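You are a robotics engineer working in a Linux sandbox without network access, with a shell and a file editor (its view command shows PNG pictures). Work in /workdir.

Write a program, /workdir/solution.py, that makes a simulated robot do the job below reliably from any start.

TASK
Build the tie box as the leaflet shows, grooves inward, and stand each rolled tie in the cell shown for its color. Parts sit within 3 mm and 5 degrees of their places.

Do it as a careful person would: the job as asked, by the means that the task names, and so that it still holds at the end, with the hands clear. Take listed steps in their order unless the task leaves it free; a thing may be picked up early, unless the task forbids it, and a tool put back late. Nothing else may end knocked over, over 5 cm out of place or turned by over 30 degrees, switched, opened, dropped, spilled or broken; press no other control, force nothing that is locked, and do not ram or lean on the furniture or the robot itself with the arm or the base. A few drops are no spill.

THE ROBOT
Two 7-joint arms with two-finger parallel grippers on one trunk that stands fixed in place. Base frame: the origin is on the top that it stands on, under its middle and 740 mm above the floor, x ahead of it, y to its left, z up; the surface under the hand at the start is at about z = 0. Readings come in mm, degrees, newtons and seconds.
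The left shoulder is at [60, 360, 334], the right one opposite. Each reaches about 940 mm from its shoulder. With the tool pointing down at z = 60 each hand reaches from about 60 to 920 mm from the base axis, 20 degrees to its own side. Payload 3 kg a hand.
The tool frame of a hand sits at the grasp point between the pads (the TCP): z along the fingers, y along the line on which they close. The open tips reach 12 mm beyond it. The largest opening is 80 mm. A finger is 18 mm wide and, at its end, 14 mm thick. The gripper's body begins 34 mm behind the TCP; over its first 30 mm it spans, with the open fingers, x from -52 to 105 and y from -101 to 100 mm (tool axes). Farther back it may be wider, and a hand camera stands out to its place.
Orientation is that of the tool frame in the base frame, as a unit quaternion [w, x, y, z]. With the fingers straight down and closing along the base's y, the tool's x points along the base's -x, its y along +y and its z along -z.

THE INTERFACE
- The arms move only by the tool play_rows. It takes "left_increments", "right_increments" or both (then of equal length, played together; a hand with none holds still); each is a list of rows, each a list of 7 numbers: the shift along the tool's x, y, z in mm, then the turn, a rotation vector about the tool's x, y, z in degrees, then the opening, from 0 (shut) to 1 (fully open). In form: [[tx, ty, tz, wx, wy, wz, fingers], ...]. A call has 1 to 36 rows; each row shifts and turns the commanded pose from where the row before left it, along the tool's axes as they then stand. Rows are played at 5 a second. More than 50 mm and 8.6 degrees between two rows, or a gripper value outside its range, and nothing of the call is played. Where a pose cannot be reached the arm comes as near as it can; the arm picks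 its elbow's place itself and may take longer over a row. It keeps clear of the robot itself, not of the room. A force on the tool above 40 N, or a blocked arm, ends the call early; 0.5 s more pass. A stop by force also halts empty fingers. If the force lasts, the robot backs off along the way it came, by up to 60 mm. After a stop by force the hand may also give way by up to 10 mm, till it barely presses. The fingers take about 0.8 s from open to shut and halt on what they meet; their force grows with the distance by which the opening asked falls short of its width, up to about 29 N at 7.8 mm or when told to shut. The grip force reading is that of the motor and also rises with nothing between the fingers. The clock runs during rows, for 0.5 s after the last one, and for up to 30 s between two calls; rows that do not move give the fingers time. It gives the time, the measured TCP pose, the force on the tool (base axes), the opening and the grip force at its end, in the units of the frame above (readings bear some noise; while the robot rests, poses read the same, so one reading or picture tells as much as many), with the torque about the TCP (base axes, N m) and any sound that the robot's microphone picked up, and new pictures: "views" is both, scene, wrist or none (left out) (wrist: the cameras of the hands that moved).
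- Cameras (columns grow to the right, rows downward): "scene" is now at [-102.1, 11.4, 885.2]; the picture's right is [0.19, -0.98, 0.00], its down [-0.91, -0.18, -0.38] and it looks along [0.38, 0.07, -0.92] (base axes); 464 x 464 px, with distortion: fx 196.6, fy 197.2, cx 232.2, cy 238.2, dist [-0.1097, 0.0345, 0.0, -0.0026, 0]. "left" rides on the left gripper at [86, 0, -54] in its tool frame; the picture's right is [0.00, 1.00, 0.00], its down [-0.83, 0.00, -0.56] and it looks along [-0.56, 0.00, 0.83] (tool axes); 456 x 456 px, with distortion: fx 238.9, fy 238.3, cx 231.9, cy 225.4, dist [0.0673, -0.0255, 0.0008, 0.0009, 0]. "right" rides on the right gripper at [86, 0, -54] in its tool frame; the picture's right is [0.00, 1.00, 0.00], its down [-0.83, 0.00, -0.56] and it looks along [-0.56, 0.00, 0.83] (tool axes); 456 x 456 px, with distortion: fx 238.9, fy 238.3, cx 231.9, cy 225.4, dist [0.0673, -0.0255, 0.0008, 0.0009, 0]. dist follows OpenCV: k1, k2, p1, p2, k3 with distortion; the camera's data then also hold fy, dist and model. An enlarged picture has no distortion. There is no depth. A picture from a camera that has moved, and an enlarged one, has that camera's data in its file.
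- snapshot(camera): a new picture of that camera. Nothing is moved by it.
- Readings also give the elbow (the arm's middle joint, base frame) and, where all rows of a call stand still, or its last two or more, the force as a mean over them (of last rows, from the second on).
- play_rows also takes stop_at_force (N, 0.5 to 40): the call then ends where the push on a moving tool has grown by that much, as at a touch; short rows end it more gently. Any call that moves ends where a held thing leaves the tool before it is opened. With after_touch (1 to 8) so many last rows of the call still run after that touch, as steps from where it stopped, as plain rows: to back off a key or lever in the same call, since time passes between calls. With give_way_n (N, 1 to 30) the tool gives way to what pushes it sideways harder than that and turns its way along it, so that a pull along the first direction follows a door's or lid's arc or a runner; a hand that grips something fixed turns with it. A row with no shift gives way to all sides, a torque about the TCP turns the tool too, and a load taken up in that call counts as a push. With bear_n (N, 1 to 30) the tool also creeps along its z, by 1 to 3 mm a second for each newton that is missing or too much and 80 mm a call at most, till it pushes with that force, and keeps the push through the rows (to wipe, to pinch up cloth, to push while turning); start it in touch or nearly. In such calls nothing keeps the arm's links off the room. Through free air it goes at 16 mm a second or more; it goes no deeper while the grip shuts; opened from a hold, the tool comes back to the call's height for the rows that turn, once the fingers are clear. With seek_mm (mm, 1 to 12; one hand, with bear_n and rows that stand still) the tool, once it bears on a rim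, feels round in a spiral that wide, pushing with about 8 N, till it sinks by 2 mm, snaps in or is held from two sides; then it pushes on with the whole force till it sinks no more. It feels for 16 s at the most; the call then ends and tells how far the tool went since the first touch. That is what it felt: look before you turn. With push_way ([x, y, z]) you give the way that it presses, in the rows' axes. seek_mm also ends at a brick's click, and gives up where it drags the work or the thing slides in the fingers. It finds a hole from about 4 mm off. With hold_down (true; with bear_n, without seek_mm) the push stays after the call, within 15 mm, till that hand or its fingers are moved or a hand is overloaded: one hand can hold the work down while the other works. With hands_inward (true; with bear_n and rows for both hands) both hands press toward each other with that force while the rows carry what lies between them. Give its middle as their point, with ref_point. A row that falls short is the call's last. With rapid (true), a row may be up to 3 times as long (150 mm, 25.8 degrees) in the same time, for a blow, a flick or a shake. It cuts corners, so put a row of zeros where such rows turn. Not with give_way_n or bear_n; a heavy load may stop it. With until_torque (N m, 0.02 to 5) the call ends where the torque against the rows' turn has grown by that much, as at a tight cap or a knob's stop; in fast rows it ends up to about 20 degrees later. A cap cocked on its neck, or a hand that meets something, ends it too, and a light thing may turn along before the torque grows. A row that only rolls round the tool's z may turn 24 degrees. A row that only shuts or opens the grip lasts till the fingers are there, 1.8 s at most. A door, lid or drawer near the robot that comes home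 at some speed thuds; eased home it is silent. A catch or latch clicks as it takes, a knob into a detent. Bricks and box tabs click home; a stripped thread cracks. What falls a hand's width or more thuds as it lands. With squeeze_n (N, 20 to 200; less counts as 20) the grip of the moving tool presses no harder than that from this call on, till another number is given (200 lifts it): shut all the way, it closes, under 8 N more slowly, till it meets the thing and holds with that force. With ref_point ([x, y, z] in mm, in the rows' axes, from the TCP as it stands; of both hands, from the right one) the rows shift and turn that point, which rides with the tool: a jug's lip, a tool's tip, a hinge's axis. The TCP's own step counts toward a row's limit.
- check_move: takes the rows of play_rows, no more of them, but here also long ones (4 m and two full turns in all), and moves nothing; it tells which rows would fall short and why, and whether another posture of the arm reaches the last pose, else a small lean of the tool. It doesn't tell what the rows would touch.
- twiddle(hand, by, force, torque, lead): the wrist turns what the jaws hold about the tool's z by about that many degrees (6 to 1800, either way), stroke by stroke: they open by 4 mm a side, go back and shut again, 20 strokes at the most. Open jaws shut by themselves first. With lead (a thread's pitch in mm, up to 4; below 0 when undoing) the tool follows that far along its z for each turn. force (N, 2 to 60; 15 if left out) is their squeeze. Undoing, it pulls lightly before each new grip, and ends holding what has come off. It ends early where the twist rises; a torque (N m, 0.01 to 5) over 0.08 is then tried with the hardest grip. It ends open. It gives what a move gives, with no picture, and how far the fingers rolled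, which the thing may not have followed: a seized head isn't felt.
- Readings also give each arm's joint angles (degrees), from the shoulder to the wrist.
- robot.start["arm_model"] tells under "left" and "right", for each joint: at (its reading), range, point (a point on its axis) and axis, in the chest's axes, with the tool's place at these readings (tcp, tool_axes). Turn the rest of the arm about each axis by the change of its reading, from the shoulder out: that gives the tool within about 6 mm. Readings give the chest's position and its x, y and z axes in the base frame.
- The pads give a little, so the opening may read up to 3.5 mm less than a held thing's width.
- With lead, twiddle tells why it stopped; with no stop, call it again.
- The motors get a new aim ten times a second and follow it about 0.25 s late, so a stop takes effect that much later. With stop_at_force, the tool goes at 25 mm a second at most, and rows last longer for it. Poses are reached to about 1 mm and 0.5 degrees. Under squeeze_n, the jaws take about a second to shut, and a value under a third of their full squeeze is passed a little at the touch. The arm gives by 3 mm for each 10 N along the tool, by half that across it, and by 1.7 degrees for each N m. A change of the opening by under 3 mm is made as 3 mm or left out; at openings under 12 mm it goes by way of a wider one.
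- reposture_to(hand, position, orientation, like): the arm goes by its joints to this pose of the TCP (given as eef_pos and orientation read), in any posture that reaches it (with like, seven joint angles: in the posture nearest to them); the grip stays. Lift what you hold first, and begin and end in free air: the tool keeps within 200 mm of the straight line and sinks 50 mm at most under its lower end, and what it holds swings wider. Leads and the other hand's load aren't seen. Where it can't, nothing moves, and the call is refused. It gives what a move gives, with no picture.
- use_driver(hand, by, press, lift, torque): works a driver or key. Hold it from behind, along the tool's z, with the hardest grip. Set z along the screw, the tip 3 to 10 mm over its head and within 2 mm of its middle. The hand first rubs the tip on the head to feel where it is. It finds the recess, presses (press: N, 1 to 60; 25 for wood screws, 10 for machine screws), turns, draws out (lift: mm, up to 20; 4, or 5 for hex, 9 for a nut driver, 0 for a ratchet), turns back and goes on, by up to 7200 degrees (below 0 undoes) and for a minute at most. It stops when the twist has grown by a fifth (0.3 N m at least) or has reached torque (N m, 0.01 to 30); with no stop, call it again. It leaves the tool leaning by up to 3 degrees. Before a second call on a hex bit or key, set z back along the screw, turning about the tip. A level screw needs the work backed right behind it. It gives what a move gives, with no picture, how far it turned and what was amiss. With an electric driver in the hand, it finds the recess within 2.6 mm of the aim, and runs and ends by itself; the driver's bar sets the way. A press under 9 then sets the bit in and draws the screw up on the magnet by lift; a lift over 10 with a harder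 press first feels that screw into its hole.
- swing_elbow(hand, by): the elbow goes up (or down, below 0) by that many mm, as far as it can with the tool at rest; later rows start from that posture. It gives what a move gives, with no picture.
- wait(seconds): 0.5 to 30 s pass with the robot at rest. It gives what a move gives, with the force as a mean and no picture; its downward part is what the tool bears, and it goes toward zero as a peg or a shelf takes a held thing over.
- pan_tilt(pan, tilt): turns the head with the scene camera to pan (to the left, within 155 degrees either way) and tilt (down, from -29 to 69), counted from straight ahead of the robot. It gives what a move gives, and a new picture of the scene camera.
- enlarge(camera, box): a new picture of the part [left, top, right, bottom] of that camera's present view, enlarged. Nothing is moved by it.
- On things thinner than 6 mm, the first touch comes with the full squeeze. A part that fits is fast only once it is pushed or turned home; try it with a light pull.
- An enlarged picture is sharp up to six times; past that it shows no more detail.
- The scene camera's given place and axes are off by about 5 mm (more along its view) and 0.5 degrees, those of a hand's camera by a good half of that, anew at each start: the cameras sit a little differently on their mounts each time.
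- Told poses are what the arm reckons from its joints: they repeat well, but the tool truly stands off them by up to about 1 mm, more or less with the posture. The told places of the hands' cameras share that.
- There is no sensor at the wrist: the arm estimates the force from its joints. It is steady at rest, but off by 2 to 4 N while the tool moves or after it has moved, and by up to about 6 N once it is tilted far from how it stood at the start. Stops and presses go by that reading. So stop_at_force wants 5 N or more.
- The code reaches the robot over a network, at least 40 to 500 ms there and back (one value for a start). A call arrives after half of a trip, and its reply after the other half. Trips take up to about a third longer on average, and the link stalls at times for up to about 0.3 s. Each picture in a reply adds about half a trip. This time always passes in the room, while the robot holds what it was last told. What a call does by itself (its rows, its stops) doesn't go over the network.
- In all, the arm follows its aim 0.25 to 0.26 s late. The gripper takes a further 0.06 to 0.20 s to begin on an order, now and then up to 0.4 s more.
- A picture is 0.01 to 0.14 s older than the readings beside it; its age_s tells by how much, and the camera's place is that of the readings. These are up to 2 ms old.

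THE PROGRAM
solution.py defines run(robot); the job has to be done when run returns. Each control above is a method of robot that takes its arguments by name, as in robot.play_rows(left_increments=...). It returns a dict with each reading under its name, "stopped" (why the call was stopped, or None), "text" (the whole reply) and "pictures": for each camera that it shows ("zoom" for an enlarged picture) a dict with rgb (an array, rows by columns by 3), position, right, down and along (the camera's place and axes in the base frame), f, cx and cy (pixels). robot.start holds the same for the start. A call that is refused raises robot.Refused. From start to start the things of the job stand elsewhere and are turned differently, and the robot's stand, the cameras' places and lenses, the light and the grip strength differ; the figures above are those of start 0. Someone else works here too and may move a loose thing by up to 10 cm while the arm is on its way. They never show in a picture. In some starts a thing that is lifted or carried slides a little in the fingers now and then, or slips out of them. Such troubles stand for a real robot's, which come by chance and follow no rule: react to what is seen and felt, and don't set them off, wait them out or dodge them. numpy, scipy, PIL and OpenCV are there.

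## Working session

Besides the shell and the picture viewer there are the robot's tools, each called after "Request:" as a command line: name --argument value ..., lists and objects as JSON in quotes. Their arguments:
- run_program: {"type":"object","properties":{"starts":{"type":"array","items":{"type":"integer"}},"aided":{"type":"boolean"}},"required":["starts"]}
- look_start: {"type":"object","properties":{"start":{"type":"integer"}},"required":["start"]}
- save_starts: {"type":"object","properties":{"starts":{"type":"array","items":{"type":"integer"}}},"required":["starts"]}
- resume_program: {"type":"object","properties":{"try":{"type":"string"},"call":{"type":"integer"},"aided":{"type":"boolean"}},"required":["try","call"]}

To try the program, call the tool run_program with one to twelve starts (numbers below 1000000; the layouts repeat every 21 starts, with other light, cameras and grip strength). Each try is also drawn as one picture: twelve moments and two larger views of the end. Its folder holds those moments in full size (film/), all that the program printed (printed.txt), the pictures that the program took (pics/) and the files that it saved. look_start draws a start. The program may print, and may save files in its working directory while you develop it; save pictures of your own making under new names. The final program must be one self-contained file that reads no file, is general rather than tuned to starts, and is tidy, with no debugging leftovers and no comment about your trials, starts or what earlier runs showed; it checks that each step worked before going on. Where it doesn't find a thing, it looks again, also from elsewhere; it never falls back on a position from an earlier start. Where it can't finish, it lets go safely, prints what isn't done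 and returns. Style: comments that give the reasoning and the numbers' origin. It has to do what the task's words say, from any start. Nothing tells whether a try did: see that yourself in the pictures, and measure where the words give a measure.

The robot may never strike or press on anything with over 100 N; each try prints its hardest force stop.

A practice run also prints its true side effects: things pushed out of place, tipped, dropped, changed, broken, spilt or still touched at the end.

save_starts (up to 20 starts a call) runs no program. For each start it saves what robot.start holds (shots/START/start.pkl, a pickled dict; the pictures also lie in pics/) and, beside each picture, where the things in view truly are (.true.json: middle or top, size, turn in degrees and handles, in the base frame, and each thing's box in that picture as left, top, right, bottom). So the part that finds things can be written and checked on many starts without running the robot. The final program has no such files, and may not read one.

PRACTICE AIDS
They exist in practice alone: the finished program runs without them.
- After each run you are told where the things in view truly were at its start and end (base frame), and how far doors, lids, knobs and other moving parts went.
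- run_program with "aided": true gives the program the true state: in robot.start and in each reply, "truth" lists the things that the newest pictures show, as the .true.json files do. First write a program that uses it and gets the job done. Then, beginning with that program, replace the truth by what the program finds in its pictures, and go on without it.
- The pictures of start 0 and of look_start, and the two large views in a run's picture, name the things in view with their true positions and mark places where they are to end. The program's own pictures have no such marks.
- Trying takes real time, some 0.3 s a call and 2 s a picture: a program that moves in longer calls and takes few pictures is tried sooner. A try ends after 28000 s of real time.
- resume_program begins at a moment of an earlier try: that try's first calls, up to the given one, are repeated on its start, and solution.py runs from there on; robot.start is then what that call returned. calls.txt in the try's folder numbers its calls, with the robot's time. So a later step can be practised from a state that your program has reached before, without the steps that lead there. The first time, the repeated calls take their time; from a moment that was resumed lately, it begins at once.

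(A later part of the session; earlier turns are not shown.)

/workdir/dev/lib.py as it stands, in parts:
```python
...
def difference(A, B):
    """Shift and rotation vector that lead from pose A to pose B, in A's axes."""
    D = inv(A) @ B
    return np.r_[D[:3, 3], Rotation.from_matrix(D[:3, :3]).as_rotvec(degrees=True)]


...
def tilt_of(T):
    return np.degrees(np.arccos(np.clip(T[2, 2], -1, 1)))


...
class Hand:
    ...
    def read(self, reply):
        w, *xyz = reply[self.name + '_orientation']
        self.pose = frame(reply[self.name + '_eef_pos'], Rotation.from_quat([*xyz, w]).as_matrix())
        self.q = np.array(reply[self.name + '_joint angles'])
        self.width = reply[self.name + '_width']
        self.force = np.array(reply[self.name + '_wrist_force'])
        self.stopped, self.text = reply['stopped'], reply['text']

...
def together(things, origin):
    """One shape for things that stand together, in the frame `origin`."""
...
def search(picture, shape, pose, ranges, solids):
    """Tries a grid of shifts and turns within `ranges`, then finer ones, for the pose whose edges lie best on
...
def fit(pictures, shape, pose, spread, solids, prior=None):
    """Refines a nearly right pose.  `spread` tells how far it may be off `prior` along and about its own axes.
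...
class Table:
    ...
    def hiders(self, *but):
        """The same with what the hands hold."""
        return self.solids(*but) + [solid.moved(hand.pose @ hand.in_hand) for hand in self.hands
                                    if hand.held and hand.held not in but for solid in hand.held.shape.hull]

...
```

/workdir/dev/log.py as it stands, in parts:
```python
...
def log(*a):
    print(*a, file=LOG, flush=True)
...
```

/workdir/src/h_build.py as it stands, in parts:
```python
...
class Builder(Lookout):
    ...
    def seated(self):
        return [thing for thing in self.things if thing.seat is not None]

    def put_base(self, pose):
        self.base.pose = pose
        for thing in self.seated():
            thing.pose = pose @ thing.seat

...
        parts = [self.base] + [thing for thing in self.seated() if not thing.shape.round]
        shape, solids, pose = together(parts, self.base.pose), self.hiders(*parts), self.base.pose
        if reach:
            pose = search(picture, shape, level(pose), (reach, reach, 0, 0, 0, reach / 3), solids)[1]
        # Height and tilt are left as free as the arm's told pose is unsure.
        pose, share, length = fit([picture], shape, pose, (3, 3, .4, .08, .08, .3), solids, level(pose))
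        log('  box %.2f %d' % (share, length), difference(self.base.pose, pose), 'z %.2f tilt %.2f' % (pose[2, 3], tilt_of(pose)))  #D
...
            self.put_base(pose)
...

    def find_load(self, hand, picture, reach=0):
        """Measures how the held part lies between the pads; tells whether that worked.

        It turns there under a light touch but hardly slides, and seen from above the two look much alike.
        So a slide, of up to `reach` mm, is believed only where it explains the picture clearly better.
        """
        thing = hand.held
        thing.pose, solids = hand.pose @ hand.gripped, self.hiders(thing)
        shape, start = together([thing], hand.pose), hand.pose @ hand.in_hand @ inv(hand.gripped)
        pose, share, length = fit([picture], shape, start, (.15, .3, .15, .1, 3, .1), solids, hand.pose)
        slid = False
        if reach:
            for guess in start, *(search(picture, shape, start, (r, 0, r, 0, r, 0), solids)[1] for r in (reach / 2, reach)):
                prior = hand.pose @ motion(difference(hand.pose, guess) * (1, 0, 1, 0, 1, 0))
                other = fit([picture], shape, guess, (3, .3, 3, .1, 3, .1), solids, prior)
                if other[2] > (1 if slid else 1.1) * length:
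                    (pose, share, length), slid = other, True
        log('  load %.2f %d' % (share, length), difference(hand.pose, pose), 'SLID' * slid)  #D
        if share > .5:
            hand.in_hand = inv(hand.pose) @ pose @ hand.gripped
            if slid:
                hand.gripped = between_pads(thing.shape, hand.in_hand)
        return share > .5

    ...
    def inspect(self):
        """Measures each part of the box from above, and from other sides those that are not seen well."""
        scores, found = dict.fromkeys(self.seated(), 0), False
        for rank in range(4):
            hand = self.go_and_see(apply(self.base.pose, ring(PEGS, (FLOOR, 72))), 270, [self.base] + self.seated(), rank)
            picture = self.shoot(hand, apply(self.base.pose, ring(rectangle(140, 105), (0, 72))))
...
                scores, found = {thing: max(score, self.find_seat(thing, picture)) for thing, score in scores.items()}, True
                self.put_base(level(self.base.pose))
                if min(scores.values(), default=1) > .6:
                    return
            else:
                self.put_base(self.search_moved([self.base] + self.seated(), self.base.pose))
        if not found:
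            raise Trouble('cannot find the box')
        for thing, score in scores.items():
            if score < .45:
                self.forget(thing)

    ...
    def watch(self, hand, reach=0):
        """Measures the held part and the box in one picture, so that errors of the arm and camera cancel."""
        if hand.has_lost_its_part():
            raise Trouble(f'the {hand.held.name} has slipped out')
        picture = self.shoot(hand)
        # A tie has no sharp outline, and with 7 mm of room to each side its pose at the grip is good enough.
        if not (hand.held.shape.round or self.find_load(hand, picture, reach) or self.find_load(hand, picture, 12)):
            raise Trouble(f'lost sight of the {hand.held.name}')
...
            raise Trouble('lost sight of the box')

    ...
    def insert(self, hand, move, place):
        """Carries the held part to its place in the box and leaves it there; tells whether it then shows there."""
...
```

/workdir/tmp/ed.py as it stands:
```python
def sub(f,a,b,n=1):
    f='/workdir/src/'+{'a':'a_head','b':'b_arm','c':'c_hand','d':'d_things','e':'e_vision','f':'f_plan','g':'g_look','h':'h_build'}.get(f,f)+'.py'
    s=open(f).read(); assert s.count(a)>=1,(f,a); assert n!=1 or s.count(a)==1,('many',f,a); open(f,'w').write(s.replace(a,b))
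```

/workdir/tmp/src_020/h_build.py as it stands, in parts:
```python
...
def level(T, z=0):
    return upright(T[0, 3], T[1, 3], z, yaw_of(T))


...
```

```bash
cd /workdir && python - <<'E'
import sys; sys.path.insert(0,'tmp')
from ed import sub
s=open('src/h_build.py').read()
a=s.index('    def find_box('); b=s.index('    def find_load(')
s=s[:a]+'''    def find_box(self, picture, reach=0, least=.5):
        """Measures the base with all that is built on it as one piece; tells whether `least` of its edges agree."""
        parts = [self.base] + [thing for thing in self.seated() if not thing.shape.round]
        shape, solids, pose = together(parts, self.base.pose), self.hiders(*parts), self.base.pose
        if reach:
            pose = search(picture, shape, level(pose), (reach, reach, 0, 0, 0, reach / 3), solids)[1]
        # Height and tilt are left as free as the arm's told pose is unsure.
        pose, share, length = fit([picture], shape, pose, (3, 3, .4, .08, .08, .3), solids, level(pose))
        log('  box %.2f %d' % (share, length), difference(self.base.pose, pose), 'z %.2f tilt %.2f' % (pose[2, 3], tilt_of(pose)))  #D
        if share > least:
            self.put_base(pose)
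        return share > least

'''+s[b:]
open('src/h_build.py','w').write(s)
sub('h','            if self.find_box(picture, 6):','''            # If the box has been moved, the felt's edges may pass for the base's; so at first only a very good fit counts.
            if self.find_box(picture, 6, .55 if rank else .72) or self.find_box(picture, 15, .72):''')
sub('h','        if not self.find_box(picture, reach):','        if not (self.find_box(picture, reach) or self.find_box(picture, 10)):')
E
./build.sh dev/log.py dev/drop.py dev/drill.py; python - <<'E'
import glob,re
v=[]
for f in glob.glob('/workdir/runs/020*/log.txt'):
    if 'start29' in f: continue
    L=open(f).read().split('\n')
    for i,l in enumerate(L):
        if l.startswith('  box') and sum(x.startswith('  seat') for x in L[i+1:i+3])==2: v.append(float(l.split()[1]))
print(len(v),sorted(v)[:15])
E
```

```text
93 [0.75, 0.78, 0.81, 0.81, 0.82, 0.82, 0.83, 0.83, 0.84, 0.84, 0.84, 0.84, 0.84, 0.85, 0.85]
```

Request:
run_program --starts '[0,3,5,10]'

```text
start 0: the program ran to its end; ended at 382 s after 258 calls; force stops 0; side effects: none; picture: runs/021_start0/film.png
truly, at the start (base frame, mm): tie box base middle [250.0, 160.0, 16.0], turned -88.0 degrees; corner post middle [451.0, -249.0, 30.0], turned 171.0 degrees; corner post middle [42.0, 163.0, 30.0], turned -38.0 degrees; corner post middle [506.0, -265.0, 30.0], turned 143.0 degrees; corner post middle [431.0, -12.0, 30.0], turned 69.0 degrees; long wall middle [268.0, 572.0, 33.0], turned 24.0 degrees; long wall middle [283.0, 539.0, 33.0], turned 24.0 degrees; long divider middle [298.0, 506.0, 31.0], turned 24.0 degrees; short wall middle [312.0, 474.0, 33.0], turned 24.0 degrees; short wall middle [327.0, 441.0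, 33.0], turned 24.0 degrees; cross divider middle [342.0, 408.0, 31.0], turned 24.0 degrees; cross divider middle [357.0, 375.0, 31.0], turned 24.0 degrees; red silk tie middle [372.0, -37.0, 38.0], turned -178.0 degrees; blue silk tie middle [214.0, -342.0, 38.0], turned 130.0 degrees; yellow silk tie middle [200.0, -96.0, 38.0], turned 9.0 degrees; green silk tie middle [351.0, -130.0, 38.0], turned 119.0 degrees
truly, at the end (base frame, mm): tie box base middle [250.0, 160.0, 16.0], turned -88.0 degrees; corner post middle [451.0, -249.0, 30.0], turned 171.0 degrees; corner post middle [42.0, 163.0, 30.0], turned -38.0 degrees; corner post middle [376.0, 110.0, 12.0], turned 68.0 degrees; corner post middle [425.0, -12.0, 30.0], turned 78.0 degrees; long wall middle [559.0, 519.0, 25.0], turned 98.0 degrees; long wall middle [282.0, 540.0, 33.0], turned 24.0 degrees; long divider middle [465.0, 27.0, 3.0], turned -90.0 degrees; short wall middle [312.0, 475.0, 33.0], turned 24.0 degrees; short wall middle [326.0, 442.0, 33.0], turned 24.0 degrees; cross divider middle [341.0, 409.0, 31.0], turned 24.0 degrees; cross divider middle [356.0, 376.0, 31.0], turned 24.0 degrees; red silk tie middle [372.0, -37.0, 38.0], turned -178.0 degrees; blue silk tie middle [447.0, -373.0, 38.0], turned 169.0 degrees; yellow silk tie middle [200.0, -96.0, 38.0], turned 9.0 degrees; green silk tie middle [351.0, -130.0, 38.0], turned 119.0 degrees
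cannot reach the long divider; looking again
cannot reach the long divider; looking again
cannot reach the long divider; looking again
cannot reach the long divider; looking again
cannot reach the long divider; looking again
cannot reach the long divider; looking again
FAILED Trouble('a step keeps failing')

start 3: the program ran to its end; ended at 594 s after 423 calls; force stops 0; side effects: tb wall1 is still touched; picture: runs/021_start3/film.png
truly, at the start (base frame, mm): tie box base middle [301.0, 207.0, 16.0], turned -93.0 degrees; corner post middle [436.0, -73.0, 30.0], turned -50.0 degrees; corner post middle [442.0, 67.0, 30.0], turned 140.0 degrees; corner post middle [410.0, -194.0, 30.0], turned 65.0 degrees; corner post middle [45.0, -80.0, 30.0], turned -57.0 degrees; long wall middle [201.0, 629.0, 33.0], turned 21.0 degrees; long wall middle [214.0, 596.0, 33.0], turned 21.0 degrees; long divider middle [226.0, 562.0, 31.0], turned 21.0 degrees; short wall middle [239.0, 528.0, 33.0], turned 21.0 degrees; short wall middle [252.0, 494.0, 33.0], turned 21.0 degrees; cross divider middle [264.0, 461.0, 31.0], turned 21.0 degrees; cross divider middle [277.0, 427.0, 31.0], turned 21.0 degrees; red silk tie middle [267.0, -266.0, 38.0], turned -169.0 degrees; blue silk tie middle [113.0, 238.0, 38.0], turned 173.0 degrees; yellow silk tie middle [508.0, -152.0, 38.0], turned -142.0 degrees; green silk tie middle [137.0, -31.0, 38.0], turned 176.0 degrees
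truly, at the end (base frame, mm): tie box base middle [301.0, 207.0, 16.0], turned -93.0 degrees; corner post middle [380.0, 0.0, 30.0], turned -150.0 degrees; corner post middle [442.0, 67.0, 30.0], turned 140.0 degrees; corner post middle [501.0, -180.0, 30.0], turned 30.0 degrees; corner post middle [45.0, -80.0, 30.0], turned -57.0 degrees; long wall middle [201.0, 629.0, 33.0], turned 21.0 degrees; long wall middle [214.0, 596.0, 97.0], turned 20.0 degrees; long divider middle [226.0, 562.0, 31.0], turned 21.0 degrees; short wall middle [239.0, 528.0, 33.0], turned 21.0 degrees; short wall middle [252.0, 495.0, 33.0], turned 21.0 degrees; cross divider middle [440.0, -359.0, 23.0], turned -60.0 degrees; cross divider middle [277.0, 427.0, 31.0], turned 21.0 degrees; red silk tie middle [267.0, -266.0, 38.0], turned -169.0 degrees; blue silk tie middle [337.0, -175.0, 38.0], turned 79.0 degrees; yellow silk tie middle [480.0, 561.0, 38.0], turned 158.0 degrees; green silk tie middle [137.0, -31.0, 38.0], turned 176.0 degrees
FAILED IndexError('list index out of range')

start 5: the program ran to its end; ended at 133 s after 79 calls; force stops 0; side effects: tb wall0 is still touched; picture: runs/021_start5/film.png
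truly, at the start (base frame, mm): tie box base middle [280.0, -91.0, 16.0], turned 88.0 degrees; corner post middle [358.0, -259.0, 30.0], turned -169.0 degrees; corner post middle [372.0, -596.0, 30.0], turned 54.0 degrees; corner post middle [197.0, -294.0, 30.0], turned 174.0 degrees; long wall middle [363.0, 317.0, 33.0], turned 1.0 degrees; long wall middle [363.0, 281.0, 33.0], turned 1.0 degrees; long divider middle [364.0, 245.0, 31.0], turned 1.0 degrees; short wall middle [364.0, 209.0, 33.0], turned 1.0 degrees; short wall middle [364.0, 173.0, 33.0], turned 1.0 degrees; cross divider middle [365.0, 137.0, 31.0], turned 1.0 degrees; cross divider middle [365.0, 101.0, 31.0], turned 1.0 degrees; red silk tie middle [338.0, -430.0, 38.0], turned 62.0 degrees; blue silk tie middle [310.0, -527.0, 38.0], turned 180.0 degrees; yellow silk tie middle [200.0, -385.0, 38.0], turned -105.0 degrees; green silk tie middle [514.0, -392.0, 38.0], turned -153.0 degrees; purple silk tie middle [32.0, -196.0, 38.0], turned -142.0 degrees
truly, at the end (base frame, mm): tie box base middle [280.0, -91.0, 16.0], turned 88.0 degrees; corner post middle [372.0, -596.0, 30.0], turned 54.0 degrees; corner post middle [197.0, -294.0, 30.0], turned 174.0 degrees; long wall middle [363.0, 317.0, 97.0], turned 0.0 degrees; long wall middle [363.0, 281.0, 33.0], turned 0.0 degrees; long divider middle [364.0, 245.0, 31.0], turned 0.0 degrees; short wall middle [364.0, 209.0, 33.0], turned 0.0 degrees; short wall middle [364.0, 173.0, 33.0], turned 0.0 degrees; cross divider middle [365.0, 137.0, 31.0], turned 0.0 degrees; cross divider middle [365.0, 101.0, 31.0], turned 0.0 degrees; yellow silk tie middle [200.0, -385.0, 38.0], turned -105.0 degrees; purple silk tie middle [32.0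, -196.0, 38.0], turned -142.0 degrees; panel holder middle [364.0, 209.0, 11.0], turned -90.0 degrees; tape measure middle [640.0, 480.0, 33.0], turned -70.0 degrees
FAILED IndexError('list index out of range')

start 10: the program ran to its end; ended at 200 s after 126 calls; force stops 0; side effects: none; picture: runs/021_start10/film.png
truly, at the start (base frame, mm): tie box base middle [270.0, 206.0, 16.0], turned -97.0 degrees; corner post middle [256.0, -5.0, 30.0], turned 164.0 degrees; corner post middle [438.0, -53.0, 30.0], turned 95.0 degrees; corner post middle [86.0, 183.0, 30.0], turned -39.0 degrees; corner post middle [222.0, -165.0, 30.0], turned 162.0 degrees; long wall middle [419.0, 611.0, 33.0], turned -14.0 degrees; long wall middle [411.0, 576.0, 33.0], turned -14.0 degrees; long divider middle [402.0, 541.0, 31.0], turned -14.0 degrees; short wall middle [393.0, 506.0, 33.0], turned -14.0 degrees; short wall middle [384.0, 471.0, 33.0], turned -14.0 degrees; cross divider middle [375.0, 436.0, 31.0], turned -14.0 degrees; cross divider middle [366.0, 401.0, 31.0], turned -14.0 degrees; red silk tie middle [212.0, -276.0, 38.0], turned -179.0 degrees; blue silk tie middle [144.0, 1.0, 38.0], turned 104.0 degrees; yellow silk tie middle [349.0, -314.0, 38.0], turned 135.0 degrees; green silk tie middle [300.0, -211.0, 38.0], turned 54.0 degrees
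truly, at the end (base frame, mm): tie box base middle [270.0, 206.0, 16.0], turned -97.0 degrees; corner post middle [256.0, -5.0, 30.0], turned 164.0 degrees; corner post middle [438.0, -53.0, 30.0], turned 95.0 degrees; corner post middle [86.0, 183.0, 30.0], turned -39.0 degrees; corner post middle [222.0, -165.0, 30.0], turned 162.0 degrees; long wall middle [420.0, 612.0, 33.0], turned -15.0 degrees; long wall middle [450.0, 284.0, 5.0], turned -95.0 degrees; long divider middle [401.0, 542.0, 31.0], turned -14.0 degrees; short wall middle [392.0, 507.0, 33.0], turned -14.0 degrees; short wall middle [383.0, 472.0, 33.0], turned -14.0 degrees; cross divider middle [375.0, 437.0, 31.0], turned -14.0 degrees; cross divider middle [359.0, 404.0, 31.0], turned -15.0 degrees; red silk tie middle [212.0, -276.0, 38.0], turned -179.0 degrees; blue silk tie middle [144.0, 1.0, 38.0], turned 104.0 degrees; yellow silk tie middle [349.0, -314.0, 38.0], turned 135.0 degrees; green silk tie middle [300.0, -211.0, 38.0], turned 54.0 degrees
cannot reach the long wall; looking again
cannot reach the long wall; looking again
cannot reach the long wall; looking again
cannot reach the long wall; looking again
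cannot reach the long wall; looking again
cannot reach the long wall; looking again
FAILED Trouble('a step keeps failing')
```

```bash
cd /workdir && for s in 0 3 5 10; do echo "=== $s"; grep -E "=====|FORCED|DROPPED|FALLEN|anyhow|MISSED|FLIPPED|handed|^down|Error|gripped|REFUSED" runs/021_start$s/log.txt | cut -c1-190 | uniq | head -50; done; tail -12 runs/021_start5/log.txt
```

```text
=== 0
gripped 9.0 [-0.82  0.73 -0.01  0.08  0.02 -0.01] [-0.6 -0.3  1.8]
FORCED DROP long wall [562.7 476.  141.1] [ 19.41 -10.13  -0.  ]
DROPPED long wall [562.7 476.  141.1]
FALLEN? long wall [559.85 507.29] 0.16 [563.21 519.25] tilt 2
  anyhow 0.60 2136 
FALLEN long wall 0.09 (array([560.6 , 521.73,  18.67]), array([ 0.08, -0.06,  0.99]), np.float64(98.99351483290742))
gripped 51.0 [-0.31 -0.16 -0.37  0.02  0.12  0.06] [-0.7 -0.5  0.4]
FORCED DROP blue tie [ 457.7 -378.7  159. ] [14.46 -0.29  0.  ]
DROPPED blue tie [ 457.7 -378.7  159. ]
FALLEN? blue tie [ 458.26 -377.66] 0.39 [ 443.99 -382.2 ] tilt 1
FALLEN blue tie 0.36 (array([ 449.29, -377.43,   28.19]), array([ 0.09, -0.  ,  1.  ]), np.float64(-74.53601739544067))
gripped 23.9 [ 0.27  0.71 -0.6   0.    0.    0.09] [-0.1  0.2  0.7]
FORCED DROP corner post [434.3 135.  141.5] [-11.66  23.31   0.  ]
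DROPPED corner post [434.3 135.1 141.5]
FALLEN? corner post [434.12 135.38] 0.21 [445.95 123.48] tilt 179
  anyhow 0.35 1000 [1, 1, 1]
FALLEN corner post 0.23 False
gripped 5.0 [ 0.04 -0.08  0.02 -0.27 -0.19  0.  ] [-1.1  0.4  0.4]
FORCED DROP long divider [646.5  30.2 482.6] [ -1.9  -23.35  -0.  ]
DROPPED long divider [646.5  30.2 482.6]
FALLEN? long divider [632.62   8.19] 0.78 [457.64  29.74] tilt 89
  anyhow 0.91 3360 
FALLEN long divider 1.13 (array([463.65,  27.09,   2.5 ]), array([ 0., -1., -0.]), np.float64(-89.97710146087472))
===== set aside long divider None
=== 3
gripped 51.1 [-0.05 -0.07  0.4   0.21  0.15  0.14] [ 0.  -0.3  0.1]
FORCED DROP blue tie [ 386.4 -204.8  184.3] [ 16.1  -24.79   0.  ]
DROPPED blue tie [ 386.5 -204.8  184.3]
FALLEN? blue tie [ 369.22 -206.64] 0.39 [ 325.16 -175.63] tilt 12
FALLEN blue tie 0.35 (array([ 334.35, -180.53,   15.99]), array([ 0.07, -0.  ,  1.  ]), np.float64(-141.92227391283163))
gripped 5.1 [ 0.16 -0.1   0.33 -0.01  0.26 -0.15] [ 1.2  2.2 -1.2]
FORCED DROP cross divider [410.7 -49.8 186.3] [  0.84 -13.55  -0.  ]
DROPPED cross divider [410.7 -49.8 186.3]
FALLEN? cross divider [433.81 -53.85] 1.48 [415.49 -24.49] tilt 96
  anyhow 0.91 2732 
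FALLEN cross divider 1.50 (array([415.62, -25.05,   2.5 ]), array([ 0., -1.,  0.]), np.float64(-1.9122889506195209))
===== set aside cross divider ('right', 57, array([-35. , -11.2,  23. ]), array([0., 1., 0.]))
gripped 44.9 [-0.69  0.48 -1.2   0.    0.11 -0.07] [ 2.  -0.9  2.4]
===== hand over right 83 [ 40.15  29.82   1.69 100.23  10.3  109.02 100.  ] [ 71.25 -14.09  -5.13 148.06 -38.31  56.3   31.  ] [291.26  19.55 251.18]
  handed 0.96 1180 [ 0.02 -0.05  0.    0.23 -0.03 -0.27]
gripped 5.1 [-0.18  0.07 -0.54 -0.    0.13  0.07] [-1.9 -0.2  0.9]
===== set down cross divider left 18 [ 440. -360.] 119.99999999999999 tilt 0
down [ 0.47 -0.04  0.06] [-0.4 -0.6  1.8]
gripped 24.2 [-0.03 -0.37 -0.2  -0.06  0.15 -0.01] [ 0.4 -0.1  1.3]
FORCED DROP corner post [ 295.3 -123.6  170.9] [-23.71  -8.26  -0.  ]
DROPPED corner post [ 295.3 -123.6  170.9]
FALLEN? corner post [ 295.36 -123.56] 0.64 [ 275.15 -129.85] tilt 79
  anyhow 0.88 4500 [0, 0, 0]
FALLEN corner post 0.74 (array([ 277.04, -126.31,   12.  ]), array([-0.,  1., -0.]), np.float64(-76.1939646712959))
===== set aside corner post ('left', 55, array([ 0.  ,  4.64, 48.87]), array([-0.  , -0.93, -0.37]))
gripped 24.2 [ 0.33  0.01  0.23  0.04 -0.06  0.27] [ 1.8 -1.4  0.6]
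===== set down corner post left 15 [445.98 -75.  ] -120.00000000000001 tilt 90
down [0.32 0.3  0.12] [0.9 1.9 0.7]
===== set aside corner post ('left', 45, array([ 0.  ,  4.64, 48.87]), array([-0.  , -0.93, -0.37]))
gripped 24.2 [ 0.01 -0.1   0.14  0.07 -0.1   0.24] [-1.3  0.5 -0.5]
===== set down corner post left 14 [445.98 -75.  ] -120.00000000000001 tilt 90
down [0.41 0.62 0.24] [1.3 1.6 0.3]
FALLEN? corner post [ 456. -224.] 0.65 [ 447.15 -212.74] tilt 87
  anyhow 0.87 3752 [0, 0, 0]
FALLEN corner post 0.71 (array([ 447.21, -210.94,   12.  ]), array([ 0.,  1., -0.]), np.float64(65.18649929569327))
===== set aside corner post ('left', 45, array([ 0.  ,  4.64, 48.87]), array([-0.  , -0.93, -0.37]))
gripped 24.2 [-0.16  0.22  0.21  0.21  0.11 -0.11] [0.3 0.5 1.1]
===== set down corner post left 14 [445.98 -75.  ] -120.00000000000001 tilt 90
down [0.69 0.06 0.16] [ 0.2 -1.4  1.5]
===== set aside corner post None
===== set aside yellow tie ('left', 0, array([ 0.,  0., 66.]), array([ 0.,  0., -1.]))
gripped 51.5 [ 0.6  -0.6   0.   -0.11 -0.11 -0.34] [-0.3 -0.4  0.2]
===== set down yellow tie left 0 [480. 560.] -59.99999999999999 tilt 0
down [0.57 0.36 0.4 ] [-0.2 -1.   0.5]
===== set aside corner post ('right', 38, array([ 0.  ,  4.64, 48.87]), array([-0.  , -0.93, -0.37]))
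gripped 24.2 [-0.15  0.07 -0.33  0.06 -0.09 -0.15] [-0.6 -0.5  0.8]
===== set down corner post right 4 [ 500. -180.] 29.999999999999996 tilt 0
down [0.09 0.02 0.08] [-0.4  2.7  4.4]
FALLEN? blue tie [152. -96.] 0.55 [ 351.55 -193.36] tilt 142
FALLEN blue tie 0.41 (array([ 340.67, -176.34,   10.74]), array([ 0.09, -0.  ,  1.  ]), np.float64(-32.640643300018084))
=== 5
gripped 9.0 [-0.02 -0.16  0.1   0.11  0.12  0.31] [-0.9 -0.1  1.2]
IndexError: list index out of range
=== 10
gripped 9.0 [ 0.13  0.37  0.2   0.    0.   -0.15] [ 0.1  0.6 -0.6]
FORCED DROP long wall [506.9 372.1 364.6] [ 12.06 -27.93   0.  ]
DROPPED long wall [506.9 372.1 364.6]
FALLEN? long wall [522.27 367.06] 1.13 [447.   282.38] tilt 105
  anyhow 0.94 3780 
FALLEN long wall 1.15 (array([450.85, 283.57,   4.5 ]), array([0., 1., 0.]), np.float64(84.82381131690396))
===== set aside long wall None
#78 t132 rows r 2 [346.8 317.   48.9] F [-0.9 -0.1  1.2] w 9.0 right joints allow a turn about the tool's z of: [70.0, -300.0] 
gripped 9.0 [-0.02 -0.16  0.1   0.11  0.12  0.31] [-0.9 -0.1  1.2]
#79 t133 rows r 4 [346.6 317.  112.7] F [-1.5  1.1 -2.2] w 9.0 right joints allow a turn about the tool's z of: [60.0, -300.0] 
Traceback (most recent call last):
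  File "solution.py", line 2453, in run
    job.prepare(); drill(job,NAMES[RNG.integers(len(NAMES))])
                   ~~~~~^^^^^^^^^^^^^^^^^^^^^^^^^^^^^^^^^^^^^
  File "solution.py", line 2445, in drill
    m.hand.fuse=RNG.uniform(.1,.8)*norm((ways[0][2]-m.hand.pose)[:2,3])
                                         ~~~~^^^
IndexError: list index out of range
```

```bash
cd /workdir && ls && wc -l src/*.py dev/*.py && cat build.sh
```

```text
build.sh
dev
pics
runs
shots
solution.py
src
start0
tmp
   119 src/a_head.py
   330 src/b_arm.py
   176 src/c_hand.py
   168 src/d_things.py
   369 src/e_vision.py
   176 src/f_plan.py
   330 src/g_look.py
   341 src/h_build.py
   310 src/i_job.py
    15 dev/draw.py
    33 dev/drill.py
    33 dev/drop.py
    36 dev/exp1.py
    21 dev/exp2.py
    23 dev/exp3.py
    32 dev/exp4.py
    46 dev/explib.py
    50 dev/kin0.py
  2319 dev/lib.py
    71 dev/log.py
     5 dev/main.py
    17 dev/mkresume.py
    31 dev/replay.py
     9 dev/truth.py
    54 dev/util.py
  5114 total
#!/bin/sh
# usage: build.sh [tail files...]  (default: all of src)
cd /workdir && cat src/*.py "$@" > solution.py
cat src/*.py > dev/lib.py
```

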